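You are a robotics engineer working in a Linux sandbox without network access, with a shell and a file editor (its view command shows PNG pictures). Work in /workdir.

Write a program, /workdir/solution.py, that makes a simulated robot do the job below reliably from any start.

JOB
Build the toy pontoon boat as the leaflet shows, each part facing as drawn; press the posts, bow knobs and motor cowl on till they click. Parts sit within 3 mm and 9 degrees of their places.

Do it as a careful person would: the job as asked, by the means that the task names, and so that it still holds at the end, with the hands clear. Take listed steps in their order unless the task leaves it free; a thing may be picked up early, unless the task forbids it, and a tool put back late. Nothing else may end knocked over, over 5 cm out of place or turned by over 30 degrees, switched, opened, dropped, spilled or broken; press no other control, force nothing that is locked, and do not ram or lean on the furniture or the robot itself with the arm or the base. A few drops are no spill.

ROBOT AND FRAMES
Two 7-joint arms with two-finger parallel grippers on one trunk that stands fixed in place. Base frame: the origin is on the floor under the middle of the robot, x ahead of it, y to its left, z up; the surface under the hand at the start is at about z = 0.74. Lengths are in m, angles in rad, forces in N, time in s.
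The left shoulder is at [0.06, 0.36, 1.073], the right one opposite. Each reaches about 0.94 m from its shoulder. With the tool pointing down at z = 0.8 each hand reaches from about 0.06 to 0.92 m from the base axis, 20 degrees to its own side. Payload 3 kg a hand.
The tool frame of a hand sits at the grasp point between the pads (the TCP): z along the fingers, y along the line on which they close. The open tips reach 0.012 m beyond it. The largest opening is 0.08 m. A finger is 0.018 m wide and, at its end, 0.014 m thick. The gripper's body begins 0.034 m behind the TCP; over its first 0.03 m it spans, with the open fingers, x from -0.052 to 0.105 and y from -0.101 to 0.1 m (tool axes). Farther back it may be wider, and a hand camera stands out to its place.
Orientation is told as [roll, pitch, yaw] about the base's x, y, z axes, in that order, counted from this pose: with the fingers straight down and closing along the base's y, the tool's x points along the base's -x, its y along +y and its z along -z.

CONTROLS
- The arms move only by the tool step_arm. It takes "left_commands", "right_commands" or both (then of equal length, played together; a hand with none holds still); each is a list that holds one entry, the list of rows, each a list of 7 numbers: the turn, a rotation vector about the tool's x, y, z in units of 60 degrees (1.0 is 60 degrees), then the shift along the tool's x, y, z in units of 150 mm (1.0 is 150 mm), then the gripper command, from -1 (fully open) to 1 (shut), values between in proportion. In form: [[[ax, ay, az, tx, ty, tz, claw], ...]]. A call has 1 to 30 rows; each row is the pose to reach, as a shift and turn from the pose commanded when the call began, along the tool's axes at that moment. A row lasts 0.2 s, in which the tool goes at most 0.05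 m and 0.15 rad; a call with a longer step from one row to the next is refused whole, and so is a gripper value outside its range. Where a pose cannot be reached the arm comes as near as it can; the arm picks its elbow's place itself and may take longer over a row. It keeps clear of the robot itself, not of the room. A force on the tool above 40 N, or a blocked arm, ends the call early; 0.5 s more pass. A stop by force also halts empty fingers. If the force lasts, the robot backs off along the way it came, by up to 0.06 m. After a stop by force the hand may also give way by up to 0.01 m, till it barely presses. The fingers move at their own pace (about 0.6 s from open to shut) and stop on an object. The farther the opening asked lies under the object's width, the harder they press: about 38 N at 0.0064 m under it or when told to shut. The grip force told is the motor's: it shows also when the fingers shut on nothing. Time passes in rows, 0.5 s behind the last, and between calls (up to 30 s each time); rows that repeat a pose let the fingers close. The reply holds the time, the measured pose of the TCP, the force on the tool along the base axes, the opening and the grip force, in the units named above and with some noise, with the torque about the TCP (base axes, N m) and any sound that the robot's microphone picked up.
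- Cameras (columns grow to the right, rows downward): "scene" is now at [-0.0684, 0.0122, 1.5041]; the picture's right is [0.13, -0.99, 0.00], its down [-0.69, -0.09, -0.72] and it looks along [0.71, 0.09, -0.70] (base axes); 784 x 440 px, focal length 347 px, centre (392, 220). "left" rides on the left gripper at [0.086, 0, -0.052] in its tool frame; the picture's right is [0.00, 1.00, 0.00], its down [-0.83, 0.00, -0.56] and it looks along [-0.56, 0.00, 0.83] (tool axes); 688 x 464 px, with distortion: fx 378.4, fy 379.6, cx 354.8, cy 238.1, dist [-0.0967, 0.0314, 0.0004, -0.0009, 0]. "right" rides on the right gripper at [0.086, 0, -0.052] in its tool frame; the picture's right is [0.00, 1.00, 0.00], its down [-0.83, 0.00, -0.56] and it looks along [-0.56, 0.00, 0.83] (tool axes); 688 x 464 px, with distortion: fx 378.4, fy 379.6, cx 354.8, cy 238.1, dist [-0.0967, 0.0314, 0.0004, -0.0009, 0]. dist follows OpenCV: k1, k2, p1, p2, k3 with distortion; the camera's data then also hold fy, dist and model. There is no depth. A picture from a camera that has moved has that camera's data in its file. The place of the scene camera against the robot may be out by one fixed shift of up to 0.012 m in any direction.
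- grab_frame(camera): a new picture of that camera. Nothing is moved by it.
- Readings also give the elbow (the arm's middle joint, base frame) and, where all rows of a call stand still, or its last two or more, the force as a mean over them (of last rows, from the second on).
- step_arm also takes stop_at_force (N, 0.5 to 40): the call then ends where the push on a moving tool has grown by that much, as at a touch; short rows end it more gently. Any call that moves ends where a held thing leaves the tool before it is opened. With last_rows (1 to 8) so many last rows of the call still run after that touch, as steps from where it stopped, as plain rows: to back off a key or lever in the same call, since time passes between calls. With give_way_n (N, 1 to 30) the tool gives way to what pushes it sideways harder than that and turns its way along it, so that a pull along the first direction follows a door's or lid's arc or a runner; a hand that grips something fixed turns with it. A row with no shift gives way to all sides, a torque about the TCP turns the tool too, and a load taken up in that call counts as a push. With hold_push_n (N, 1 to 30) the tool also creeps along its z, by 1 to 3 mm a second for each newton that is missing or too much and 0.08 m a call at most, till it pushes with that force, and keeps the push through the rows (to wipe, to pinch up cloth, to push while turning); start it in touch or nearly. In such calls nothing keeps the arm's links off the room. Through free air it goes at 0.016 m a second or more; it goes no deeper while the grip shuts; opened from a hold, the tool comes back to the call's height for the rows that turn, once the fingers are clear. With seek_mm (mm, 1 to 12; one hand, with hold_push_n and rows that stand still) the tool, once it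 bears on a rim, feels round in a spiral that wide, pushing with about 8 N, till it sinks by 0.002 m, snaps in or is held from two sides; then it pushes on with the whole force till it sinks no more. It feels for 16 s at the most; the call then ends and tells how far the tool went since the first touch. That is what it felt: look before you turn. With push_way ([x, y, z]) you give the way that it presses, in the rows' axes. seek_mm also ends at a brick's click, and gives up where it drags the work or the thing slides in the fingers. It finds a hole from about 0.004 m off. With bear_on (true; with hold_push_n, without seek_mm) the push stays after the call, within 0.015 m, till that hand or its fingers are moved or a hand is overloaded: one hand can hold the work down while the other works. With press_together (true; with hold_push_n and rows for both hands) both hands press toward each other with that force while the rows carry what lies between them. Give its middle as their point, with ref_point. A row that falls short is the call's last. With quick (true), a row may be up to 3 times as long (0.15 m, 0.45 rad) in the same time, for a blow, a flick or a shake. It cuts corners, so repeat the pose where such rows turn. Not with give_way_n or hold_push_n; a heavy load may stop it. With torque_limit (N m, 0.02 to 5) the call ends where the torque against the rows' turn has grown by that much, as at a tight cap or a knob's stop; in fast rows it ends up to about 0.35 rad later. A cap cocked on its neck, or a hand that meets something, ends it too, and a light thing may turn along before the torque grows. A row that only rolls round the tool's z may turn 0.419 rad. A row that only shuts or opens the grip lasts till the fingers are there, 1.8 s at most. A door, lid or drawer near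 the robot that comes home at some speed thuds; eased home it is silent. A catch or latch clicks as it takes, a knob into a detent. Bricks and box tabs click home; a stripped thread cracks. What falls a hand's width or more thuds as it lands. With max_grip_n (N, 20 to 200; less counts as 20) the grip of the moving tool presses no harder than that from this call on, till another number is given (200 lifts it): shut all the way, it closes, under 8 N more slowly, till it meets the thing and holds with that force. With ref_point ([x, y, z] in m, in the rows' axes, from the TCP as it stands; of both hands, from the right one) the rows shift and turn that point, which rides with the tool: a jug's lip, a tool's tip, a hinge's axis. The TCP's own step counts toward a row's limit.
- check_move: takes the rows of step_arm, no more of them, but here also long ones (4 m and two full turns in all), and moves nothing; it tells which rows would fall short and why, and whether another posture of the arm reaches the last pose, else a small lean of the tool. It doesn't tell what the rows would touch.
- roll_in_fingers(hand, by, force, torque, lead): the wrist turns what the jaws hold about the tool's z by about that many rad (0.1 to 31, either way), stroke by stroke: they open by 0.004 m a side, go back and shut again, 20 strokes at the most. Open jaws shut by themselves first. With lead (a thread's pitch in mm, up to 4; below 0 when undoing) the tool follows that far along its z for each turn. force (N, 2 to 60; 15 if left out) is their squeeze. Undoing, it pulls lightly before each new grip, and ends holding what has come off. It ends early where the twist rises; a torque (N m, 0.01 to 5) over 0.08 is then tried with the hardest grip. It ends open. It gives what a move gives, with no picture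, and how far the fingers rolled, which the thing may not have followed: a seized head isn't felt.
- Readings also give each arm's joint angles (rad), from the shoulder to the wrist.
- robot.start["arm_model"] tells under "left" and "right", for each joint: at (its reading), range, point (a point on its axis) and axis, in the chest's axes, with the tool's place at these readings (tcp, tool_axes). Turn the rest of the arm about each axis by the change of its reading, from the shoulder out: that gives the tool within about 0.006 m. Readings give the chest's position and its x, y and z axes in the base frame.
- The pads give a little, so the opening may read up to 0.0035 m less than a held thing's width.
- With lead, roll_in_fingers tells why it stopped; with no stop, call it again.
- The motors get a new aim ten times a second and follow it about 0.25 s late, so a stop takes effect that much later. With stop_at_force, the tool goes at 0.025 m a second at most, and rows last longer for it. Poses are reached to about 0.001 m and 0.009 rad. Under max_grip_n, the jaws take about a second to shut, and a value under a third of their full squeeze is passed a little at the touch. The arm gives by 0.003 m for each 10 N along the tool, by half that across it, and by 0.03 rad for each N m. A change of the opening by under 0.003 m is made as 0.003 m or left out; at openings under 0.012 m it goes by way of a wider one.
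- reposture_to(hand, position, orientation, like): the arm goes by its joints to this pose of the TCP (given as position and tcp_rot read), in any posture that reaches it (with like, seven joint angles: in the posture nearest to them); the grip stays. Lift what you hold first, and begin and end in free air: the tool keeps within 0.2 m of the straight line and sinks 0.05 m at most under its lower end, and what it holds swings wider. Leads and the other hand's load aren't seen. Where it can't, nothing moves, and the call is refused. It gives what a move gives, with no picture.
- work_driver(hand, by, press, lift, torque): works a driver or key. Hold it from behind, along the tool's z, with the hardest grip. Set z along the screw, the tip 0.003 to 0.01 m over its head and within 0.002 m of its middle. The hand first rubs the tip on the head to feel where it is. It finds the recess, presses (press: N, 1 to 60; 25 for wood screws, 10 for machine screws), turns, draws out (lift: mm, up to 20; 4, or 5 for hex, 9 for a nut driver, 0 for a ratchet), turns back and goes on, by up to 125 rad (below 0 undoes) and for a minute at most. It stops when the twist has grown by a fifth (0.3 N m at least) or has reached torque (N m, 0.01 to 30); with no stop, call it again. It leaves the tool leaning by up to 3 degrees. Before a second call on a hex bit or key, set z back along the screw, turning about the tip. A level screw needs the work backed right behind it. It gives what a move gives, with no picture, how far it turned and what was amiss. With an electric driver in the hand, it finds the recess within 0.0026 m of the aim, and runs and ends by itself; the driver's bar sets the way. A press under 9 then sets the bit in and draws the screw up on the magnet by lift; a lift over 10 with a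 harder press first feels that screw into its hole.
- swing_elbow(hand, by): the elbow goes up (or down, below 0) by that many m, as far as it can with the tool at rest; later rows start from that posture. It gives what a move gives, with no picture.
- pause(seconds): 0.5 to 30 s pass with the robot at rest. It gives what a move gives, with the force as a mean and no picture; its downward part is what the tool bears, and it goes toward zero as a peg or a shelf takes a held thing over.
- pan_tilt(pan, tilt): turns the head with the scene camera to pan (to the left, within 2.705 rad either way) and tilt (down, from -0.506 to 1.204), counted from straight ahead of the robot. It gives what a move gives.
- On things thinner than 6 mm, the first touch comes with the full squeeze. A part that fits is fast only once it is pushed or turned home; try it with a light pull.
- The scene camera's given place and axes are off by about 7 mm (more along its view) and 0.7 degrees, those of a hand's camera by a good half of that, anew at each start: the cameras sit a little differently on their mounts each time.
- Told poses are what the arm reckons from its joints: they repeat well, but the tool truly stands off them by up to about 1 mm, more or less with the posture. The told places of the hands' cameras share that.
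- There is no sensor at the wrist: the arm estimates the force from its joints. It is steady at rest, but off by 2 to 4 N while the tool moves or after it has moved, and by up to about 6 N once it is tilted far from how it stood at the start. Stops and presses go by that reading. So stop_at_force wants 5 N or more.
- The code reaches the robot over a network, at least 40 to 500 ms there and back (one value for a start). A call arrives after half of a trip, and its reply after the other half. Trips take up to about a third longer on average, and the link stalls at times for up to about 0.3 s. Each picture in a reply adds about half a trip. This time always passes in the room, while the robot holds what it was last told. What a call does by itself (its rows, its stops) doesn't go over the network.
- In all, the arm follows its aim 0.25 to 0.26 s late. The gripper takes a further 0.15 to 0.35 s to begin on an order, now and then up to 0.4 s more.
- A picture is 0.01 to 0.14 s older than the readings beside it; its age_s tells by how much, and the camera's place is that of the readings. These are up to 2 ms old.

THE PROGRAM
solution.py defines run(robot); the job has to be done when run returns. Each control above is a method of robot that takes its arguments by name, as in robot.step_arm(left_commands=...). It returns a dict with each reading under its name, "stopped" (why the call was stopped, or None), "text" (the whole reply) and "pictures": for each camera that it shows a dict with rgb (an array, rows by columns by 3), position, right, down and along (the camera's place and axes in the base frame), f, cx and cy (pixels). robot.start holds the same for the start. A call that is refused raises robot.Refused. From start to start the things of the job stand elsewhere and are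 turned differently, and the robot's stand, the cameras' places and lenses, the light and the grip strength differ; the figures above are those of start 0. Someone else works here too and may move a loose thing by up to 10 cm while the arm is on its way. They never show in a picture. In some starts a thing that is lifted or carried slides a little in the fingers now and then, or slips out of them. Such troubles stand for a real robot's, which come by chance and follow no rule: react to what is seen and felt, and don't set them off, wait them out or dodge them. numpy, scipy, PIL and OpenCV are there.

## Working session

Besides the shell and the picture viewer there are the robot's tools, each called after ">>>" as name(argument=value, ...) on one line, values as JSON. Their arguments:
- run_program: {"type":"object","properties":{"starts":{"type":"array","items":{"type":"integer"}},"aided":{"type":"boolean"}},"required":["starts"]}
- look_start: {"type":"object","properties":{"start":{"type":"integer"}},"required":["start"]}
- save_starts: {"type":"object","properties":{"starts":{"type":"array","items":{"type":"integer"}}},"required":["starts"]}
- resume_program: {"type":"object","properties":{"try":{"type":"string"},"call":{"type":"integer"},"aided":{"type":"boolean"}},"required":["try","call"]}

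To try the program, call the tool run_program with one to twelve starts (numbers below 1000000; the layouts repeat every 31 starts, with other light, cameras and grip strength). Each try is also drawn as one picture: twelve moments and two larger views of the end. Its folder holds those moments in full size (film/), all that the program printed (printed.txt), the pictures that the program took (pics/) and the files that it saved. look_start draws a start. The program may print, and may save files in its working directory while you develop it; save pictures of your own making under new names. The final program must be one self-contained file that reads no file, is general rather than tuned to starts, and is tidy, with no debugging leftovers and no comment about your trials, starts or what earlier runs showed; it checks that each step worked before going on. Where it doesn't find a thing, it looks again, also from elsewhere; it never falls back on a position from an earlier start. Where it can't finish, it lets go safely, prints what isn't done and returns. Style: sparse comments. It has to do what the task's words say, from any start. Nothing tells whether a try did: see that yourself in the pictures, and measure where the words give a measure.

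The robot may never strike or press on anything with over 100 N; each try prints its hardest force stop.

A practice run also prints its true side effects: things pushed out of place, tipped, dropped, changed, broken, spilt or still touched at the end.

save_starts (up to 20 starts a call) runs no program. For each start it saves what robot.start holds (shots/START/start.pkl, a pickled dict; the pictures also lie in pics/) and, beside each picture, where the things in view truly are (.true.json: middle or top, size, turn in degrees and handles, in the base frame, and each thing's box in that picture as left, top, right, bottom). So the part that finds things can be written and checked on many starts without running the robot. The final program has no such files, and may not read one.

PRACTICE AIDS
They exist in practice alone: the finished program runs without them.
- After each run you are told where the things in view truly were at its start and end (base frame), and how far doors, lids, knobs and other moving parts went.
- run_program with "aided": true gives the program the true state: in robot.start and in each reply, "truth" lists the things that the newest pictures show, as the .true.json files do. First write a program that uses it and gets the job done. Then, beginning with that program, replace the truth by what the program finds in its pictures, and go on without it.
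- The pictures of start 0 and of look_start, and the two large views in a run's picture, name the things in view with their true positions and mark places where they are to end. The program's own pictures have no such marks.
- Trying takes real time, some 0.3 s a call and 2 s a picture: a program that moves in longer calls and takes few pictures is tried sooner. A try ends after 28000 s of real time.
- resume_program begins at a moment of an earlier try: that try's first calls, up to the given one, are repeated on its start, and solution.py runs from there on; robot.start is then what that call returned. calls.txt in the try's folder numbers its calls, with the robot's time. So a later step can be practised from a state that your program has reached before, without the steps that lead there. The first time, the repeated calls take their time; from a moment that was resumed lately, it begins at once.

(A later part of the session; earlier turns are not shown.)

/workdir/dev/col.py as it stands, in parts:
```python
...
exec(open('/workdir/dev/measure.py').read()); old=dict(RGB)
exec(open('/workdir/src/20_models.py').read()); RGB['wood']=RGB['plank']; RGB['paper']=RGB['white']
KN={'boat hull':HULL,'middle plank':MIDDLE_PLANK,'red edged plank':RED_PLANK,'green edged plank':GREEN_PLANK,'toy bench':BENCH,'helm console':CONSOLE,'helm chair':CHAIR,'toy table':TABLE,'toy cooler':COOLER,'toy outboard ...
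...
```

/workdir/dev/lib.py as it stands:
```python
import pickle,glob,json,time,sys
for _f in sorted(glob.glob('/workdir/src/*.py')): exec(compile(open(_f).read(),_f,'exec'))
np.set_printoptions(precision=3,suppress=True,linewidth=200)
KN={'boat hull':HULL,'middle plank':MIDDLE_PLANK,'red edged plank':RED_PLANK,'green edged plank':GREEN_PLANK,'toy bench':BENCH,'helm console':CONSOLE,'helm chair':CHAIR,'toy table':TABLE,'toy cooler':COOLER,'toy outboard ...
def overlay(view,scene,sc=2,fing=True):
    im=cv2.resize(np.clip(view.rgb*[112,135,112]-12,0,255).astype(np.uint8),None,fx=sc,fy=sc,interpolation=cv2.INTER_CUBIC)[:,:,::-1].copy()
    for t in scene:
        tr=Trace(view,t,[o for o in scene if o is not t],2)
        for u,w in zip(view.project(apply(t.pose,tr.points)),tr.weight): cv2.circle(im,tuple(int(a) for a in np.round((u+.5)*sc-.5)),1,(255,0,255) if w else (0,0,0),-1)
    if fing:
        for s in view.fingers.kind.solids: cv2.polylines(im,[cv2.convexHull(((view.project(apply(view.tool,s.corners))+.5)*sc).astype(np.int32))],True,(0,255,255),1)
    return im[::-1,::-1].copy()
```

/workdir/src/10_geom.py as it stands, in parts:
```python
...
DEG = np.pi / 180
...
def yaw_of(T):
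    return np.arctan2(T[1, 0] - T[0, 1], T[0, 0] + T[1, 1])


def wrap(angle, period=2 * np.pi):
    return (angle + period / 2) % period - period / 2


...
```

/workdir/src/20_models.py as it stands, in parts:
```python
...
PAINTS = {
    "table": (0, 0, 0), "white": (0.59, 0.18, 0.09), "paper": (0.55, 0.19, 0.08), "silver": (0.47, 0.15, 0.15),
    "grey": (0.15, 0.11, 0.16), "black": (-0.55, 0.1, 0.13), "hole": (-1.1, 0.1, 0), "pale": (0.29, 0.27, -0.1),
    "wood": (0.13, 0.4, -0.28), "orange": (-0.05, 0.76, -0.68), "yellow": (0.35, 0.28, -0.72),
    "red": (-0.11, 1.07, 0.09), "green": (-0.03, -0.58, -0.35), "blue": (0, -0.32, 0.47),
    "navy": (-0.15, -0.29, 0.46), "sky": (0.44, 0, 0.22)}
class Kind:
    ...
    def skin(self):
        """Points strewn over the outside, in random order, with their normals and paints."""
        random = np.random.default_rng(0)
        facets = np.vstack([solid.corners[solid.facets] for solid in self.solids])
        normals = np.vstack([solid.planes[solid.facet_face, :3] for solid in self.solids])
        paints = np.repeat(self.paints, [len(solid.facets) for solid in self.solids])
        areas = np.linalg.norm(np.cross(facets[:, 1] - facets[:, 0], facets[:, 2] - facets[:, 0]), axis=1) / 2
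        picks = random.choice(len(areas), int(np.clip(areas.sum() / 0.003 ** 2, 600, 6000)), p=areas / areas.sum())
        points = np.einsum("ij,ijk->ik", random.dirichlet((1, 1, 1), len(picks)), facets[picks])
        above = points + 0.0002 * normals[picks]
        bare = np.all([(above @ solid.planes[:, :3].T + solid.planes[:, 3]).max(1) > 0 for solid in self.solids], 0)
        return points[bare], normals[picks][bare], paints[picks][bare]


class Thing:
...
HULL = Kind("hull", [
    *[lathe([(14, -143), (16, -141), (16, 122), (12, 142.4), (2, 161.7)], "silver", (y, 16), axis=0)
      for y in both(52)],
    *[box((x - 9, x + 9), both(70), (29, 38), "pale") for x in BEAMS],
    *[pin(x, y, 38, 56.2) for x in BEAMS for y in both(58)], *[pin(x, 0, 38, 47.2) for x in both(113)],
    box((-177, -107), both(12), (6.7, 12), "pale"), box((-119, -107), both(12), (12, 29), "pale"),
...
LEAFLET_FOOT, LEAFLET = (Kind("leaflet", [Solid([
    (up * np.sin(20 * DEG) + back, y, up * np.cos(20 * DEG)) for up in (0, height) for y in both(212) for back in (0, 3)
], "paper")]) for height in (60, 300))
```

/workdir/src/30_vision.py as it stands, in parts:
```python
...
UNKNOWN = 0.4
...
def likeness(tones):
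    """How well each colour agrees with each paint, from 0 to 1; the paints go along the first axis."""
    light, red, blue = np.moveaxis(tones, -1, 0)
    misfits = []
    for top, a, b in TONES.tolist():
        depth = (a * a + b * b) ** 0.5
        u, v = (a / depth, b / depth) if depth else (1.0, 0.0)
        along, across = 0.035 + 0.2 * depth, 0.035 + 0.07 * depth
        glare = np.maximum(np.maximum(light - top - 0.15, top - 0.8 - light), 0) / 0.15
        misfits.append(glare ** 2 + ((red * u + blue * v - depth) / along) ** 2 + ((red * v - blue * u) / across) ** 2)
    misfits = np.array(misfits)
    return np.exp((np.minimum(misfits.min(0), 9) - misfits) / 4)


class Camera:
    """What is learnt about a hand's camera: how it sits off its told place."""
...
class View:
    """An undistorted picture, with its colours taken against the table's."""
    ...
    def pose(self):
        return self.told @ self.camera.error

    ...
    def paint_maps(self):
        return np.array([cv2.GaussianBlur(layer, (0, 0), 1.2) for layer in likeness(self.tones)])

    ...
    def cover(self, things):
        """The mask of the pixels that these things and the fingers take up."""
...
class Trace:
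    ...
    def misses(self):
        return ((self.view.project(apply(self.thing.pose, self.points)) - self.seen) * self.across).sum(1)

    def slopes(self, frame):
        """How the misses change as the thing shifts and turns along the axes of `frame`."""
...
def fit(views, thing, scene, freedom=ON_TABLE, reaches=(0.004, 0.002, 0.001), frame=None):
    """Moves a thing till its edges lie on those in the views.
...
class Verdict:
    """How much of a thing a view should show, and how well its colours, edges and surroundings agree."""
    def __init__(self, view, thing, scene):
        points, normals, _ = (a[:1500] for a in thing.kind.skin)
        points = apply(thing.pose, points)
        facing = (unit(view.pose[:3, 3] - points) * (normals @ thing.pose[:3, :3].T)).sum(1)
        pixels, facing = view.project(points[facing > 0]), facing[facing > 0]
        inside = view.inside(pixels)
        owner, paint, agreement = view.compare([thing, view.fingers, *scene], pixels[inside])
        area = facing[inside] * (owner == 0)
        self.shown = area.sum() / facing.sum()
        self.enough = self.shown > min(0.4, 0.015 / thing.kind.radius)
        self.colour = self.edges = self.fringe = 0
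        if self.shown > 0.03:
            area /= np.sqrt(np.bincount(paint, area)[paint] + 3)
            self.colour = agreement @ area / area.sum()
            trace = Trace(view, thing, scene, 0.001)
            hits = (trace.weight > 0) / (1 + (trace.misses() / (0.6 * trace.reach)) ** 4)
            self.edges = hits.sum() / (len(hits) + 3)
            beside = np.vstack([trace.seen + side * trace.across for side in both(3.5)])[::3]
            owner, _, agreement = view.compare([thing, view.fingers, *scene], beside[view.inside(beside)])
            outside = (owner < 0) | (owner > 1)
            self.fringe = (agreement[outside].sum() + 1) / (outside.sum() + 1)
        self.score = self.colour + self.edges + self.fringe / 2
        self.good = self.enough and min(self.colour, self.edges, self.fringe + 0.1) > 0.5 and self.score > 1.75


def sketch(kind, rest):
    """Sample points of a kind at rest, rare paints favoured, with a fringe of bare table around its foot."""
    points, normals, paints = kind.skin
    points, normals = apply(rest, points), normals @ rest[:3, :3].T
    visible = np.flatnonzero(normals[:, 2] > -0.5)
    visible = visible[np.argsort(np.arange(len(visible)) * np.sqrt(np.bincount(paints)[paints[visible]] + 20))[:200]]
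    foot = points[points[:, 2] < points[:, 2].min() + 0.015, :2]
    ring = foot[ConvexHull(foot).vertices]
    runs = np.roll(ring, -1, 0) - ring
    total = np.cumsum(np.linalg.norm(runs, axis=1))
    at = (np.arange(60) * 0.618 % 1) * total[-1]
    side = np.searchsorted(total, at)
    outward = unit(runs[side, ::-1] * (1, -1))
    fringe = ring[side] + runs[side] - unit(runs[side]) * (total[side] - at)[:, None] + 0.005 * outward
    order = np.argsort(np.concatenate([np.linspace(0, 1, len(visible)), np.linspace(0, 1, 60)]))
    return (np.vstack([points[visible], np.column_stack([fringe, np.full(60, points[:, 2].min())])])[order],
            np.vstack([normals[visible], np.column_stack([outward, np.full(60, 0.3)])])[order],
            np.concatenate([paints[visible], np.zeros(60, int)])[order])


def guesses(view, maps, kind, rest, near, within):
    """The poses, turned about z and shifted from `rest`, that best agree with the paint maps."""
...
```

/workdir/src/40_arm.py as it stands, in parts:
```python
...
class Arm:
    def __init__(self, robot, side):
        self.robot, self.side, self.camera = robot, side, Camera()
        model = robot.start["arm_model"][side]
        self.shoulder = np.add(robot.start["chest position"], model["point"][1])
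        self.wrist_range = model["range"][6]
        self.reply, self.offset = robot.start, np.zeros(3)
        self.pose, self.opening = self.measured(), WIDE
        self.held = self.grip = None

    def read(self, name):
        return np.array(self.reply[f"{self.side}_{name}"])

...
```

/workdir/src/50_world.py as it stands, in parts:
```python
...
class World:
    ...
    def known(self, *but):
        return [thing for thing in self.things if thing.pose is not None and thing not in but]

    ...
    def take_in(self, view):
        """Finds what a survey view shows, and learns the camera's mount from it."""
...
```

>>> run_program(starts=[0,3,6,9])

```text
start 0: the program ran to its end; ended at 91 s after 26 calls; force stops 0; side effects: none; picture: runs/010_start0/film.png
truly, at the start (base frame, m): boat hull middle [0.82, 0.175, 0.768], turned -95.0 degrees; middle plank middle [0.706, 0.401, 0.749], turned -4.0 degrees; red edged plank middle [0.765, 0.621, 0.749], turned 7.0 degrees; green edged plank middle [0.731, 0.481, 0.749], turned 2.0 degrees; toy bench middle [0.652, -0.12, 0.757], turned -54.0 degrees; toy bench middle [0.773, -0.064, 0.757], turned -87.0 degrees; toy bench middle [0.832, -0.127, 0.757], turned -89.0 degrees; helm console middle [0.887, -0.141, 0.763], turned -104.0 degrees; helm chair middle [0.719, -0.125, 0.761], turned -59.0 degrees; toy table middle [0.675, -0.205, 0.756], turned -92.0 degrees; toy cooler middle [0.87, -0.242, 0.752], turned -52.0 degrees; toy outboard middle [0.78, -0.279, 0.768], turned -99.0 degrees; boat canopy middle [0.646, 0.255, 0.75], turned 8.0 degrees; motor cowl middle [0.791, -0.219, 0.752], turned -56.0 degrees; red bow knob middle [0.573, -0.129, 0.748], turned -122.0 degrees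; green bow knob middle [0.558, -0.07, 0.748], turned -73.0 degrees
truly, at the end (base frame, m): boat hull middle [0.82, 0.175, 0.768], turned -95.0 degrees; middle plank middle [0.706, 0.401, 0.749], turned -4.0 degrees; red edged plank middle [0.765, 0.621, 0.749], turned 7.0 degrees; green edged plank middle [0.731, 0.481, 0.749], turned 2.0 degrees; toy bench middle [0.652, -0.12, 0.757], turned -54.0 degrees; toy bench middle [0.773, -0.064, 0.757], turned -87.0 degrees; toy bench middle [0.832, -0.127, 0.757], turned -89.0 degrees; helm console middle [0.887, -0.141, 0.763], turned -104.0 degrees; helm chair middle [0.719, -0.125, 0.761], turned -59.0 degrees; toy table middle [0.675, -0.205, 0.756], turned -92.0 degrees; toy cooler middle [0.87, -0.242, 0.752], turned -52.0 degrees; toy outboard middle [0.78, -0.279, 0.768], turned -99.0 degrees; boat canopy middle [0.646, 0.255, 0.75], turned 8.0 degrees; motor cowl middle [0.791, -0.219, 0.752], turned -56.0 degrees; red bow knob middle [0.573, -0.129, 0.748], turned -122.0 degrees; green bow knob middle [0.558, -0.07, 0.748], turned -73.0 degrees
view 1 left [0.62  0.151 1.06 ] q [ 0.134  0.014  0.241  2.199 -0.258  0.585  0.565] twist left 1.67
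  known 6 traces 6 [-0.162  3.48  -4.071] [ 0.191  0.004 -0.135] level 0.7398 t 12.5
view 2 left [0.619 0.42  1.02 ] q [-0.105  0.094  0.     2.089 -0.003  0.956 -0.101] twist left 2.18
  known 8 traces 9 [-0.027  4.468 -4.544] [ 0.115 -0.157 -0.068] level 0.7414 t 3.5
view 3 left [0.659 0.7   0.98 ] q [-0.29   0.531 -0.276  1.578  0.161  1.061  0.792] twist left 1.20
  known 8 traces 10 [ 2.872  5.725 -5.027] [ 0.059 -0.207 -0.018] level 0.7431 t 2.2
view 4 left [0.681 0.451 0.919] q [-0.33   0.625  0.25   1.538 -0.185  1.351 -1.599] twist left 1.95
  known 9 traces 13 [ 2.642  6.449 -4.012] [ 0.108 -0.051 -0.107] level 0.7421 t 4.1
view 5 left [0.56 0.28 0.94] q [-0.442  0.003  0.599  2.541 -0.129  0.339 -2.869] twist left 0.68
  known 10 traces 15 [ 2.654  5.754 -3.775] [ 0.024 -0.042 -0.132] level 0.7419 t 2.2
view 6 left [0.659 0.12  0.95 ] q [-0.009  0.459  0.44   1.808 -0.244  0.925 -0.766] twist left 2.72
  known 13 traces 24 [ 2.598  5.188 -3.079] [-0.011 -0.008 -0.19 ] level 0.7413 t 2.4
view 7 right [ 0.64  -0.119  1.04 ] q [ 0.246  0.129  0.168  2.101 -0.326  0.586  0.658] twist left 2.53
  known 14 traces 8 [-0.26   1.761 -0.533] [0.296 0.082 0.119] level 0.7412 t 4.1
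view 8 right [ 0.62  -0.18   0.961] q [ 0.127  0.33   0.182  1.895 -0.002  1.082  0.297] twist left 2.36
  known 17 traces 18 [-0.443  1.738 -1.701] [ 0.266  0.147 -0.029] level 0.7416 t 0.9
view 9 right [ 0.681 -0.08   0.959] q [ 0.113  0.471  0.361  1.787 -0.34   0.784 -0.916] twist left 0.96
  known 17 traces 28 [-1.226  1.336 -1.556] [ 0.333 -0.032  0.002] level 0.7407 t 1.2
view 10 right [ 0.628 -0.184  0.952] q [ 1.716  1.304 -1.564  2.187  1.56   1.058  2.07 ] twist left 0.71
  known 17 traces 35 [-1.803  1.476 -1.711] [ 0.32   0.066 -0.031] level 0.7409 t 0.7
view 11 right [ 0.699 -0.3    0.94 ] q [ 1.15   1.176 -1.45   1.749  1.194  1.395  0.682] twist left 2.33
  known 17 traces 38 [-2.056  1.365 -1.564] [ 0.306  0.115 -0.045] level 0.7408 t 0.7

start 3: the program ran to its end; ended at 90 s after 26 calls; force stops 0; side effects: none; picture: runs/010_start3/film.png
truly, at the start (base frame, m): boat hull middle [0.804, 0.188, 0.768], turned -95.0 degrees; middle plank middle [0.705, 0.405, 0.749], turned 0.0 degrees; red edged plank middle [0.727, 0.586, 0.749], turned 5.0 degrees; green edged plank middle [0.691, 0.471, 0.749], turned -1.0 degrees; toy bench middle [0.677, -0.037, 0.757], turned -92.0 degrees; toy bench middle [0.773, -0.111, 0.757], turned -114.0 degrees; toy bench middle [0.853, -0.107, 0.757], turned -88.0 degrees; helm console middle [0.853, -0.194, 0.763], turned -92.0 degrees; helm chair middle [0.746, -0.217, 0.761], turned -118.0 degrees; toy table middle [0.692, -0.144, 0.756], turned -102.0 degrees; toy cooler middle [0.852, -0.271, 0.752], turned -52.0 degrees; toy outboard middle [0.632, -0.24, 0.768], turned -88.0 degrees; boat canopy middle [0.614, 0.264, 0.75], turned -8.0 degrees; motor cowl middle [0.74,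 -0.305, 0.752], turned -93.0 degrees; red bow knob middle [0.573, -0.121, 0.748], turned -84.0 degrees; green bow knob middle [0.697, -0.243, 0.748], turned -112.0 degrees
truly, at the end (base frame, m): boat hull middle [0.804, 0.188, 0.768], turned -95.0 degrees; middle plank middle [0.705, 0.405, 0.749], turned 0.0 degrees; red edged plank middle [0.727, 0.586, 0.749], turned 5.0 degrees; green edged plank middle [0.691, 0.471, 0.749], turned -1.0 degrees; toy bench middle [0.677, -0.037, 0.757], turned -92.0 degrees; toy bench middle [0.773, -0.111, 0.757], turned -114.0 degrees; toy bench middle [0.853, -0.107, 0.757], turned -88.0 degrees; helm console middle [0.853, -0.194, 0.763], turned -92.0 degrees; helm chair middle [0.746, -0.217, 0.761], turned -118.0 degrees; toy table middle [0.692, -0.144, 0.756], turned -102.0 degrees; toy cooler middle [0.852, -0.271, 0.752], turned -52.0 degrees; toy outboard middle [0.632, -0.24, 0.768], turned -88.0 degrees; boat canopy middle [0.614, 0.264, 0.75], turned -8.0 degrees; motor cowl middle [0.74, -0.305, 0.752], turned -93.0 degrees; red bow knob middle [0.573, -0.121, 0.748], turned -84.0 degrees; green bow knob middle [0.697, -0.243, 0.748], turned -112.0 degrees
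view 1 left [0.618 0.15  1.061] q [ 0.171  0.016  0.206  2.197 -0.257  0.585  0.564] twist left 1.67
  known 6 traces 6 [ 0.387  5.83  -4.629] [-0.002  0.07   0.141] level 0.7397 t 15.1
view 2 left [0.62  0.421 1.02 ] q [-0.075  0.103 -0.035  2.077  0.007  0.962 -0.112] twist left 2.18
  known 9 traces 11 [ 1.017  4.945 -7.159] [-0.122 -0.45   0.334] level 0.7410 t 2.4
view 3 left [0.659 0.699 0.979] q [-0.264  0.538 -0.305  1.574  0.176  1.058  0.787] twist left 1.19
  known 9 traces 11 [ 0.161  5.45  -7.411] [-0.136 -0.481  0.357] level 0.7416 t 1.5
view 4 left [0.681 0.45  0.921] q [-0.316  0.621  0.23   1.536 -0.166  1.349 -1.614] twist left 1.94
  known 10 traces 15 [ 0.649  5.399 -8.036] [-0.126 -0.497  0.409] level 0.7422 t 2.7
view 5 left [0.562 0.279 0.941] q [-0.414  0.01   0.567  2.532 -0.141  0.34  -2.859] twist left 0.69
  known 10 traces 18 [ 0.258  4.104 -7.439] [-0.214 -0.343  0.346] level 0.7412 t 1.6
view 6 left [0.659 0.12  0.948] q [ 0.037  0.456  0.386  1.801 -0.206  0.927 -0.796] twist left 2.72
  known 16 traces 29 [-0.175  3.9   -7.038] [-0.212 -0.256  0.305] level 0.7408 t 2.1
view 7 right [ 0.639 -0.119  1.04 ] q [ 0.255  0.133  0.159  2.098 -0.318  0.588  0.648] twist left 2.53
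  known 16 traces 10 [-1.53  -1.886  1.859] [0.082 0.33  0.596] level 0.7409 t 3.5
view 8 right [ 0.621 -0.18   0.96 ] q [ 0.14   0.333  0.171  1.892 -0.007  1.084  0.302] twist left 2.36
  known 17 traces 21 [-2.168 -2.242 -0.501] [-0.069  0.684  0.126] level 0.7424 t 0.8
view 9 right [ 0.68 -0.08  0.96] q [ 0.119  0.468  0.354  1.789 -0.335  0.78  -0.923] twist left 0.96
  known 17 traces 28 [-2.886 -1.603 -0.404] [-0.124  0.526  0.15 ] level 0.7428 t 1.3
view 10 right [ 0.629 -0.184  0.951] q [ 1.712  1.29  -1.555  2.183  1.552  1.044  2.07 ] twist left 0.71
  known 17 traces 36 [-2.703 -1.542 -0.257] [-0.106  0.53   0.139] level 0.7429 t 0.8
view 11 right [ 0.699 -0.3    0.94 ] q [ 1.147  1.157 -1.436  1.749  1.182  1.372  0.686] twist left 2.33
  known 17 traces 41 [-2.818 -1.678 -0.231] [-0.101  0.547  0.132] level 0.7424 t 0.8

start 6: the program ran to its end; ended at 81 s after 26 calls; force stops 0; side effects: none; picture: runs/010_start6/film.png
truly, at the start (base frame, m): boat hull middle [0.832, 0.168, 0.768], turned -85.0 degrees; middle plank middle [0.699, 0.403, 0.749], turned -1.0 degrees; red edged plank middle [0.792, 0.619, 0.749], turned -24.0 degrees; green edged plank middle [0.764, 0.488, 0.749], turned -3.0 degrees; toy bench middle [0.679, -0.09, 0.757], turned -94.0 degrees; toy bench middle [0.756, -0.075, 0.757], turned -92.0 degrees; toy bench middle [0.862, -0.059, 0.757], turned -102.0 degrees; helm console middle [0.866, -0.212, 0.763], turned -115.0 degrees; helm chair middle [0.761, -0.215, 0.761], turned -105.0 degrees; toy table middle [0.669, -0.239, 0.756], turned -67.0 degrees; toy cooler middle [0.807, -0.234, 0.752], turned -97.0 degrees; toy outboard middle [0.749, -0.302, 0.768], turned -88.0 degrees; boat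 canopy middle [0.62, 0.273, 0.75], turned -11.0 degrees; motor cowl middle [0.556, -0.259, 0.752], turned -84.0 degrees; red bow knob middle [0.717, -0.206, 0.748], turned -121.0 degrees; green bow knob middle [0.675, -0.184, 0.748], turned -102.0 degrees
truly, at the end (base frame, m): boat hull middle [0.832, 0.168, 0.768], turned -85.0 degrees; middle plank middle [0.699, 0.403, 0.749], turned -1.0 degrees; red edged plank middle [0.792, 0.619, 0.749], turned -24.0 degrees; green edged plank middle [0.764, 0.488, 0.749], turned -3.0 degrees; toy bench middle [0.679, -0.09, 0.757], turned -94.0 degrees; toy bench middle [0.756, -0.075, 0.757], turned -92.0 degrees; toy bench middle [0.862, -0.059, 0.757], turned -102.0 degrees; helm console middle [0.866, -0.212, 0.763], turned -115.0 degrees; helm chair middle [0.761, -0.215, 0.761], turned -105.0 degrees; toy table middle [0.669, -0.239, 0.756], turned -67.0 degrees; toy cooler middle [0.807, -0.234, 0.752], turned -97.0 degrees; toy outboard middle [0.749, -0.302, 0.768], turned -88.0 degrees; boat canopy middle [0.62, 0.273, 0.75], turned -11.0 degrees; motor cowl middle [0.556, -0.259, 0.752], turned -84.0 degrees; red bow knob middle [0.717, -0.206, 0.748], turned -121.0 degrees; green bow knob middle [0.675, -0.184, 0.748], turned -102.0 degrees
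view 1 left [0.618 0.151 1.06 ] q [ 0.098  0.014  0.278  2.199 -0.26   0.585  0.565] twist left 1.67
  known 6 traces 6 [ 0.536  1.712 -1.746] [-0.159 -0.086 -0.134] level 0.7399 t 12.4
view 2 left [0.619 0.419 1.02 ] q [-0.138  0.099  0.035  2.082 -0.003  0.956 -0.103] twist left 2.18
  known 9 traces 11 [ 0.845  1.524 -3.47 ] [-0.158 -0.285 -0.207] level 0.7407 t 2.4
view 3 left [0.659 0.699 0.979] q [-0.312  0.538 -0.248  1.562  0.143  1.073  0.808] twist left 1.19
  known 9 traces 12 [ 0.035  2.121 -3.831] [-0.269 -0.317 -0.171] level 0.7421 t 1.5
view 4 left [0.68  0.452 0.919] q [-0.349  0.623  0.272  1.548 -0.202  1.339 -1.592] twist left 1.94
  known 10 traces 16 [-0.441  1.58  -2.591] [-0.401 -0.179 -0.272] level 0.7410 t 2.5
view 5 left [0.561 0.28  0.941] q [-0.475  0.01   0.63   2.529 -0.126  0.353 -2.873] twist left 0.68
  known 10 traces 18 [ 0.004  0.703 -1.434] [-0.369 -0.218 -0.293] level 0.7395 t 1.7
view 6 left [0.66 0.12 0.95] q [-0.03   0.469  0.459  1.799 -0.253  0.934 -0.766] twist left 2.72
  known 15 traces 28 [-0.099  1.109 -1.864] [-0.342 -0.22  -0.247] level 0.7400 t 2.2
view 7 right [ 0.639 -0.119  1.04 ] q [ 0.243  0.131  0.171  2.098 -0.323  0.586  0.653] twist left 2.53
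  known 16 traces 9 [ 0.783 -3.81  -1.251] [-1.379 -0.178 -0.305] level 0.7401 t 3.8
view 8 right [ 0.62 -0.18  0.96] q [ 0.126  0.333  0.183  1.894 -0.005  1.082  0.305] twist left 2.37
  known 17 traces 18 [-0.631  3.577  2.758] [-0.919 -0.035 -0.163] level 0.7431 t 0.7
view 9 right [ 0.68 -0.08  0.96] q [ 0.106  0.469  0.368  1.789 -0.337  0.782 -0.929] twist left 0.95
  known 17 traces 24 [0.791 3.96  2.987] [-0.331 -0.159 -0.19 ] level 0.7415 t 1.7
view 10 right [ 0.629 -0.183  0.951] q [ 1.712  1.297 -1.559  2.182  1.55   1.051  2.073] twist left 0.71
  known 17 traces 32 [0.958 4.04  3.279] [-0.212 -0.223 -0.126] level 0.7404 t 0.8
view 11 right [ 0.699 -0.3    0.94 ] q [ 1.141  1.161 -1.438  1.742  1.182  1.384  0.682] twist left 2.33
  known 17 traces 37 [1.039 4.166 3.326] [-0.187 -0.238 -0.119] level 0.7404 t 0.8

start 9: the program ran to its end; ended at 86 s after 26 calls; force stops 0; side effects: none; picture: runs/010_start9/film.png
truly, at the start (base frame, m): boat hull middle [0.817, 0.15, 0.768], turned -105.0 degrees; middle plank middle [0.702, 0.407, 0.749], turned 0.0 degrees; red edged plank middle [0.765, 0.613, 0.749], turned -19.0 degrees; green edged plank middle [0.683, 0.483, 0.749], turned -4.0 degrees; toy bench middle [0.664, -0.082, 0.757], turned -86.0 degrees; toy bench middle [0.77, -0.086, 0.757], turned -101.0 degrees; toy bench middle [0.845, -0.128, 0.757], turned -68.0 degrees; helm console middle [0.938, -0.211, 0.763], turned -95.0 degrees; helm chair middle [0.824, -0.207, 0.761], turned -64.0 degrees; toy table middle [0.644, -0.166, 0.756], turned -126.0 degrees; toy cooler middle [0.884, -0.313, 0.752], turned -106.0 degrees; toy outboard middle [0.751, -0.251, 0.768], turned -65.0 degrees; boat canopy middle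 [0.602, 0.29, 0.75], turned -4.0 degrees; motor cowl middle [0.604, -0.248, 0.752], turned -69.0 degrees; red bow knob middle [0.56, -0.038, 0.748], turned -67.0 degrees; green bow knob middle [0.72, -0.148, 0.748], turned -117.0 degrees
truly, at the end (base frame, m): boat hull middle [0.817, 0.15, 0.768], turned -105.0 degrees; middle plank middle [0.702, 0.407, 0.749], turned 0.0 degrees; red edged plank middle [0.765, 0.613, 0.749], turned -19.0 degrees; green edged plank middle [0.683, 0.483, 0.749], turned -4.0 degrees; toy bench middle [0.664, -0.082, 0.757], turned -86.0 degrees; toy bench middle [0.77, -0.086, 0.757], turned -101.0 degrees; toy bench middle [0.845, -0.128, 0.757], turned -68.0 degrees; helm console middle [0.938, -0.211, 0.763], turned -95.0 degrees; helm chair middle [0.824, -0.207, 0.761], turned -64.0 degrees; toy table middle [0.644, -0.166, 0.756], turned -126.0 degrees; toy cooler middle [0.884, -0.313, 0.752], turned -106.0 degrees; toy outboard middle [0.751, -0.251, 0.768], turned -65.0 degrees; boat canopy middle [0.602, 0.29, 0.75], turned -4.0 degrees; motor cowl middle [0.604, -0.248, 0.752], turned -69.0 degrees; red bow knob middle [0.56, -0.038, 0.748], turned -67.0 degrees; green bow knob middle [0.72, -0.148, 0.748], turned -117.0 degrees
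view 1 left [0.62  0.151 1.06 ] q [ 0.119  0.019  0.26   2.19  -0.26   0.595  0.571] twist left 1.67
  known 7 traces 7 [-1.727 -0.259 -0.223] [0.312 0.264 0.293] level 0.7400 t 10.7
view 2 left [0.62 0.42 1.02] q [-0.122  0.099  0.017  2.08   0.002  0.96  -0.11 ] twist left 2.19
  known 10 traces 11 [-0.548 -0.582 -2.617] [0.32  0.383 0.068] level 0.7411 t 3.2
view 3 left [0.659 0.699 0.981] q [-0.302  0.524 -0.26   1.581  0.154  1.054  0.798] twist left 1.20
  known 10 traces 12 [-4.045 -2.894 -2.895] [0.185 0.436 0.048] level 0.7404 t 2.1
view 4 left [0.68  0.451 0.919] q [-0.339  0.625  0.26   1.541 -0.192  1.351 -1.588] twist left 1.95
  known 10 traces 14 [-3.286 -2.605 -2.701] [0.154 0.427 0.002] level 0.7407 t 3.0
view 5 left [0.561 0.28  0.94 ] q [-0.456  0.01   0.613  2.538 -0.154  0.337 -2.848] twist left 0.69
  known 11 traces 17 [-3.659 -2.046 -3.407] [0.149 0.453 0.042] level 0.7416 t 2.4
view 6 left [0.659 0.12  0.949] q [-0.019  0.466  0.45   1.801 -0.246  0.934 -0.768] twist left 2.72
  known 14 traces 26 [-4.153 -2.625 -2.665] [ 0.121  0.567 -0.041] level 0.7408 t 2.5
view 7 right [ 0.64  -0.119  1.04 ] q [ 0.211  0.133  0.202  2.098 -0.321  0.586  0.648] twist left 2.52
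  known 16 traces 8 [-0.053  1.804 -0.949] [0.179 0.021 0.043] level 0.7407 t 3.8
view 8 right [ 0.62  -0.18   0.961] q [ 0.101  0.333  0.211  1.895 -0.017  1.084  0.318] twist left 2.37
  known 17 traces 17 [-0.386  0.717 -4.493] [ 0.133  0.122 -0.128] level 0.7417 t 0.7
view 9 right [ 0.681 -0.08   0.959] q [ 0.082  0.473  0.394  1.792 -0.351  0.777 -0.916] twist left 0.95
  known 17 traces 25 [-2.915 -1.431 -4.775] [ 0.126 -0.092 -0.095] level 0.7400 t 1.7
view 10 right [ 0.627 -0.186  0.951] q [ 1.717  1.321 -1.569  2.197  1.581  1.068  2.066] twist left 0.70
  known 17 traces 33 [-3.564 -1.23  -4.978] [ 0.113  0.01  -0.12 ] level 0.7402 t 0.8
view 11 right [ 0.7  -0.3   0.94] q [ 1.15   1.199 -1.464  1.744  1.216  1.41   0.675] twist left 2.33
  known 17 traces 36 [-3.657 -1.236 -4.87 ] [ 0.117  0.027 -0.126] level 0.7402 t 0.9
```

```bash
cd /workdir; python3 - <<'E'
import pickle
st=pickle.load(open('shots/0/start.pkl','rb')); m=st['arm_model']['right']; print(m['axis'][6],m['range'][6],m['tool_axes'])
s=open('src/40_arm.py').read()
s=s.replace('''        self.wrist_range = model["range"][6]
''','''        self.wrist_range = np.sort(-np.sign(np.dot(model["axis"][6], model["tool_axes"][2])) * np.array(model["range"][6]))
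''')
open('src/40_arm.py','w').write(s)
E
cat >> dev/lib.py <<'E'
def truth(s): return json.load(open(f'/workdir/shots/{s%31}/pics/000_scene.true.json'))['things']
def loadview(f,cams):
    d=pickle.load(open(f,'rb')); return View(d['pic'],cams[d['side']],d['width']),d
def errs(w,s):
    out=[]
    for t in w.known():
        k=HULL if t is w.boat else t.kind; c=[a for a in truth(s) if KN[a['name']] is k]
        if c:
            a=min(c,key=lambda a:np.linalg.norm(t.pose[:2,3]-a['centre'][:2])); e=(t.pose[:2,3]-a['centre'][:2])*1e3; dy=wrap(yaw_of(t.pose)-a['yaw']*DEG,k.period)/DEG if k.period else 0
            out.append(f'{k.name[:9]} {e[0]:.1f},{e[1]:.1f},{dy:.0f}')
        else: out.append(f'{t.kind.name} {t.pose[:2,3]} {yaw_of(t.pose)/DEG:.0f}')
    return ' | '.join(out)
E
cat > dev/t_surv.py <<'E'
exec(open('/workdir/dev/lib.py').read())
run=sys.argv[1]; s=int(run.split('start')[1]); w=World(); cams={'left':Camera(),'right':Camera()}; ims=[]; vs=[]
for f in sorted(glob.glob(f'runs/{run}/v*.pkl')):
    v,d=loadview(f,cams); w.take_in(v); vs.append(v)
print(errs(w,s))
for v in vs:
    tr=[t for t in v.camera.traces if t.view is v]
    if tr:
        J=np.vstack([-t.slopes(v.pose) for t in tr]); r=np.concatenate([t.misses() for t in tr]); wt=np.concatenate([t.weight for t in tr]); sg=np.array([.001]*3+[.003]*3)
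        x=-np.linalg.solve((J*sg).T*wt@(J*sg)+np.eye(6),(J*sg).T*wt@r)*sg
        print(len(tr),len(r),'med',np.median(np.abs(r[wt>0])).round(2),np.median(np.abs((r+J@x)[wt>0])).round(2),x[:3]*1e3,x[3:]/DEG)
    ims.append(overlay(v,w.known(),1,False))
while len(ims)%3: ims.append(ims[0]*0)
cv2.imwrite('tmp/m.png',cv2.resize(np.vstack([np.hstack(ims[i:i+3]) for i in range(0,len(ims),3)]),None,fx=.75,fy=.75,interpolation=cv2.INTER_AREA))
E
python3 dev/t_surv.py 010_start0
```

```text
[-0.0001, -0.0002, -1.0] [-3.64774, 2.07694] [[-1.0, 0.0001, 0.0001], [0.0001, 1.0, -0.0002], [-0.0001, -0.0002, -1.0]]
hull -0.4,-8.2,-0 | post rack [0.654 0.069] 84 | canopy -0.3,0.9,0 | red edged 1.0,2.3,-0 | green edg -23.8,-81.6,-7 | middle pl 26.1,82.1,-174 | bench 0.0,0.3,0 | bench -0.2,-0.0,-0 | bench -0.3,0.6,0 | toy table 0.2,0.9,0 | helm chai 0.3,-0.1,-0 | cooler -0.4,0.4,0 | helm cons -0.9,-1.1,-0 | outboard 0.3,0.3,0 | motor cow 0.1,0.6,0 | red bow k 0.6,0.0,0 | green bow 0.5,0.7,0
6 1811 med 1.14 14.63 [-165.621   -8.178  -72.665] [-2.116 20.227  1.483]
3 1697 med 0.78 0.29 [-0.717 -0.052 -1.136] [0.077 0.021 0.138]
1 546 med 0.13 0.1 [-0.844 -0.674  1.404] [-0.019 -0.035 -0.036]
3 2145 med 0.77 1.84 [-2.008  2.684  0.613] [0.56  0.342 0.512]
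2 788 med 1.21 0.3 [0.944 1.545 1.001] [ 0.137  0.021 -0.133]
9 2332 med 1.1 0.31 [-1.014  0.022  1.549] [-0.049 -0.011 -0.072]
8 1379 med 0.21 0.2 [-0.383  0.06   0.323] [0.019 0.06  0.013]
10 1221 med 0.28 0.27 [0.285 0.079 0.234] [-0.002 -0.03  -0.007]
10 2645 med 0.24 0.23 [ 0.227  0.011 -0.063] [ 0.002 -0.037 -0.007]
7 664 med 0.24 0.19 [-0.242  0.375 -0.006] [ 0.101  0.047 -0.06 ]
3 420 med 0.39 0.31 [-0.668  0.151  0.163] [0.018 0.103 0.016]
```

View /workdir/tmp/m.png

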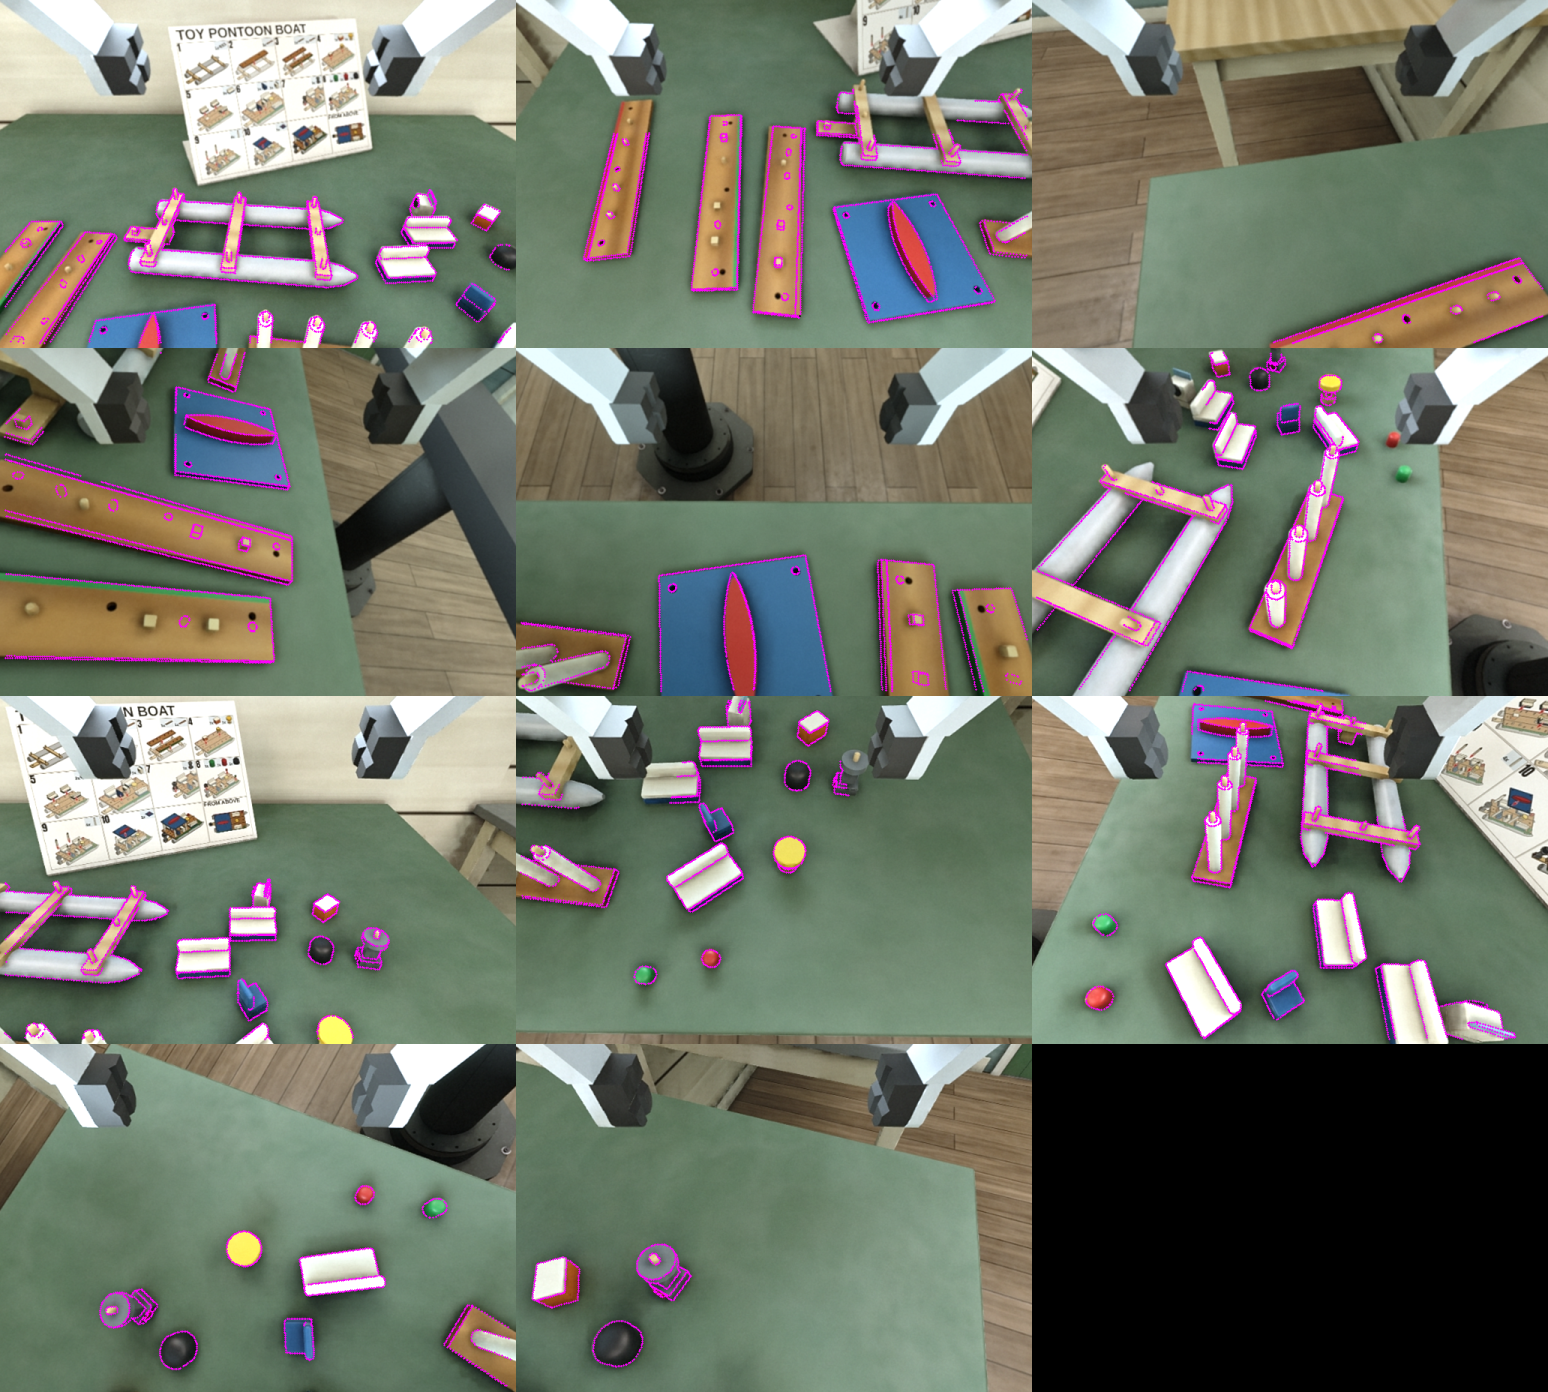

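```bash
cd /workdir; python3 - <<'E'
s=open('src/20_models.py').read()
s=s.replace('''        """Points strewn over the outside, in random order, with their normals and paints."""''','''        """Points strewn over the outside, more densely on rare paints, with their normals and paints."""''')
s=s.replace('''        picks = random.choice(len(areas), int(np.clip(areas.sum() / 0.003 ** 2, 600, 6000)), p=areas / areas.sum())
''','''        odds = areas / np.sqrt(np.bincount(paints, areas)[paints])
        picks = random.choice(len(odds), int(np.clip(areas.sum() / 0.003 ** 2, 800, 8000)), p=odds / odds.sum())
''')
open('src/20_models.py','w').write(s)
v=open('src/30_vision.py').read()
v=v.replace('''    visible = np.flatnonzero(normals[:, 2] > -0.5)
    visible = visible[np.argsort(np.arange(len(visible)) * np.sqrt(np.bincount(paints)[paints[visible]] + 20))[:200]]
''','''    visible = np.flatnonzero(normals[:, 2] > -0.5)[:200]
''').replace("at rest, rare paints favoured, with","at rest, with")
v=v.replace('''            area /= np.sqrt(np.bincount(paint, area)[paint] + 3)
            self.colour = agreement @ area / area.sum()
''','''            self.colour = agreement @ area / area.sum()
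            self.paints = (np.bincount(paint, agreement * area) + 2) / (np.bincount(paint, area) + 2)
''').replace("self.colour = self.edges = self.fringe = 0","self.colour = self.edges = self.fringe = self.paints = 0")
v=v.replace('''    misfits = np.array(misfits)
    return np.exp((np.minimum(misfits.min(0), 9) - misfits) / 4)''','''    misfits = np.array(misfits)
    likes = np.exp((np.minimum(misfits.min(0), 9) - misfits) / 4)
    likes[list(PAINTS).index("hole")] = np.clip(-0.5 - 4 * light, 0, 1)
    return likes''')
open('src/30_vision.py','w').write(v)
E
sed -i 's/if o is not t\],2)/if o is not t],0.001)/' dev/lib.py
cat > dev/t_leaf.py <<'E'
exec(open('/workdir/dev/lib.py').read())
ims=[]
for s in (0,3,6,9):
  for n in (1,):
    v,d=loadview(f'runs/010_start{s}/v{n:03d}.pkl',{'left':Camera(),'right':Camera()})
    maps=np.where(v.cover([]),np.float32(UNKNOWN),v.paint_maps); maps[:,[0,-1]]=maps[:,:,[0,-1]]=UNKNOWN
    sc=[]
    for p in guesses(v,maps,LEAFLET_FOOT,pose(.74*Z),(.78,.15),.65):
        t=Thing(LEAFLET_FOOT,p); fit([v],t,[],v.camera.freedom,(.005,.003,.001)); vd=Verdict(v,t,[]); print(s,p[:3,3],yaw_of(p)/DEG,t.pose[:3,3],vars(vd)); sc.append(Thing(LEAFLET,t.pose))
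    ims.append(np.hstack([overlay(v,sc[:1],1,False),cv2.cvtColor((v.paint_maps[2][::-1,::-1]*255).astype(np.uint8),cv2.COLOR_GRAY2BGR)]))
cv2.imwrite('tmp/m.png',np.vstack(ims[:3]))
E
python3 dev/t_leaf.py | cut -c1-330
```

```text
0 [1.036 0.049 0.74 ] -160.8938547486034 [1.046 0.056 0.735] {'shown': np.float64(1.0), 'enough': np.True_, 'colour': np.float64(0.820902561245206), 'edges': np.float64(0.5548295121226462), 'fringe': np.float64(0.4433380708856098), 'paints': array([1.   , 1.   , 0.822]), 'score': np.float64(1.597401108810657), 'good': np.False_}
0 [1.029 0.046 0.74 ] 20.111731843575416 [1.05  0.054 0.731] {'shown': np.float64(1.0), 'enough': np.True_, 'colour': np.float64(0.7368719717947073), 'edges': np.float64(0.6110180544613346), 'fringe': np.float64(0.513280529446072), 'paints': array([1.   , 1.   , 0.738]), 'score': np.float64(1.6045302909790777), 'good': np.False_
0 [1.011 0.118 0.74 ] -162.9050279329609 [1.014 0.122 0.738] {'shown': np.float64(1.0), 'enough': np.True_, 'colour': np.float64(0.7207828225053869), 'edges': np.float64(0.31059697881608034), 'fringe': np.float64(0.43647561754499165), 'paints': array([1.   , 1.   , 0.722]), 'score': np.float64(1.249617610093963), 'good': np.Fals
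3 [ 0.927 -0.041  0.74 ] 174.97206703910612 [ 0.927 -0.042  0.741] {'shown': np.float64(1.0), 'enough': np.True_, 'colour': np.float64(0.8337260160461145), 'edges': np.float64(0.48456507408887206), 'fringe': np.float64(0.4054544461483987), 'paints': array([1.   , 1.   , 0.835]), 'score': np.float64(1.521018313209186), 'good': np
3 [ 0.922 -0.116  0.74 ] 174.97206703910612 [ 0.921 -0.111  0.74 ] {'shown': np.float64(0.9642232264654284), 'enough': np.True_, 'colour': np.float64(0.8417013879518453), 'edges': np.float64(0.5182324332297736), 'fringe': np.float64(0.3682132979570809), 'paints': array([1.   , 1.   , 0.843]), 'score': np.float64(1.54404047016015
3 [1.297 0.215 0.74 ] 178.9944134078212 [1.307 0.215 0.74 ] {'shown': np.float64(0.9657766483241722), 'enough': np.True_, 'colour': np.float64(0.932151879815439), 'edges': np.float64(0.27130557444394116), 'fringe': np.float64(0.23714576799844958), 'paints': array([1.   , 1.   , 0.932, 1.   , 1.   , 1.   ]), 'score': np.float64(1
3 [1.297 0.3   0.74 ] -178.99441340782127 [1.306 0.3   0.741] {'shown': np.float64(0.766000123229036), 'enough': np.True_, 'colour': np.float64(0.9780695341442884), 'edges': np.float64(0.30809449146412315), 'fringe': np.float64(0.3026712317215769), 'paints': array([1.   , 1.   , 0.978, 1.   , 1.   , 1.   ]), 'score': np.float64(
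6 [ 0.977 -0.007  0.74 ] 168.9385474860335 [ 0.984 -0.014  0.735] {'shown': np.float64(1.0), 'enough': np.True_, 'colour': np.float64(0.7307920975394406), 'edges': np.float64(0.4921518937234998), 'fringe': np.float64(0.40751326165231716), 'paints': array([1.   , 1.   , 0.732]), 'score': np.float64(1.4267006220890992), 'good': np
6 [ 0.963 -0.033  0.74 ] -10.055865921787758 [ 0.982 -0.031  0.732] {'shown': np.float64(1.0), 'enough': np.True_, 'colour': np.float64(0.6795724690791717), 'edges': np.float64(0.5631237784382632), 'fringe': np.float64(0.5347316099865602), 'paints': array([1.   , 1.   , 0.681]), 'score': np.float64(1.5100620525107151), 'good': n
6 [1.307 0.311 0.74 ] -176.98324022346372 [1.315 0.308 0.74 ] {'shown': np.float64(0.760406796367654), 'enough': np.True_, 'colour': np.float64(0.9267743159481275), 'edges': np.float64(0.3414376047378475), 'fringe': np.float64(0.25677572714315877), 'paints': array([1.   , 1.   , 0.927, 1.   , 1.   , 1.   ]), 'score': np.float64(
6 [1.293 0.404 0.74 ] 4.022346368715083 [1.309 0.405 0.742] {'shown': np.float64(0.5669504764707353), 'enough': np.True_, 'colour': np.float64(1.0), 'edges': np.float64(0.4443657252209912), 'fringe': np.float64(0.47225072648790145), 'paints': array([1., 1., 1., 1., 1., 1.]), 'score': np.float64(1.680491088464942), 'good': np.Fal
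9 [1.062 0.126 0.74 ] -172.96089385474863 [1.069 0.122 0.735] {'shown': np.float64(1.0), 'enough': np.True_, 'colour': np.float64(0.8630848701033939), 'edges': np.float64(0.5518595406817823), 'fringe': np.float64(0.38848418083743774), 'paints': array([1.   , 1.   , 0.864]), 'score': np.float64(1.609186501203895), 'good': np.Fals
9 [1.053 0.108 0.74 ] 8.044692737430166 [1.072 0.114 0.732] {'shown': np.float64(1.0), 'enough': np.True_, 'colour': np.float64(0.7755872178942137), 'edges': np.float64(0.5927596512479663), 'fringe': np.float64(0.5001982830940409), 'paints': array([1.   , 1.   , 0.776]), 'score': np.float64(1.6184460106892002), 'good': np.False_
9 [1.047 0.196 0.74 ] -174.97206703910618 [1.063 0.187 0.734] {'shown': np.float64(1.0), 'enough': np.True_, 'colour': np.float64(0.7551774925082335), 'edges': np.float64(0.47065649859078507), 'fringe': np.float64(0.4557035764058431), 'paints': array([1.   , 1.   , 0.756]), 'score': np.float64(1.4536857793019402), 'good': np.Fal
```

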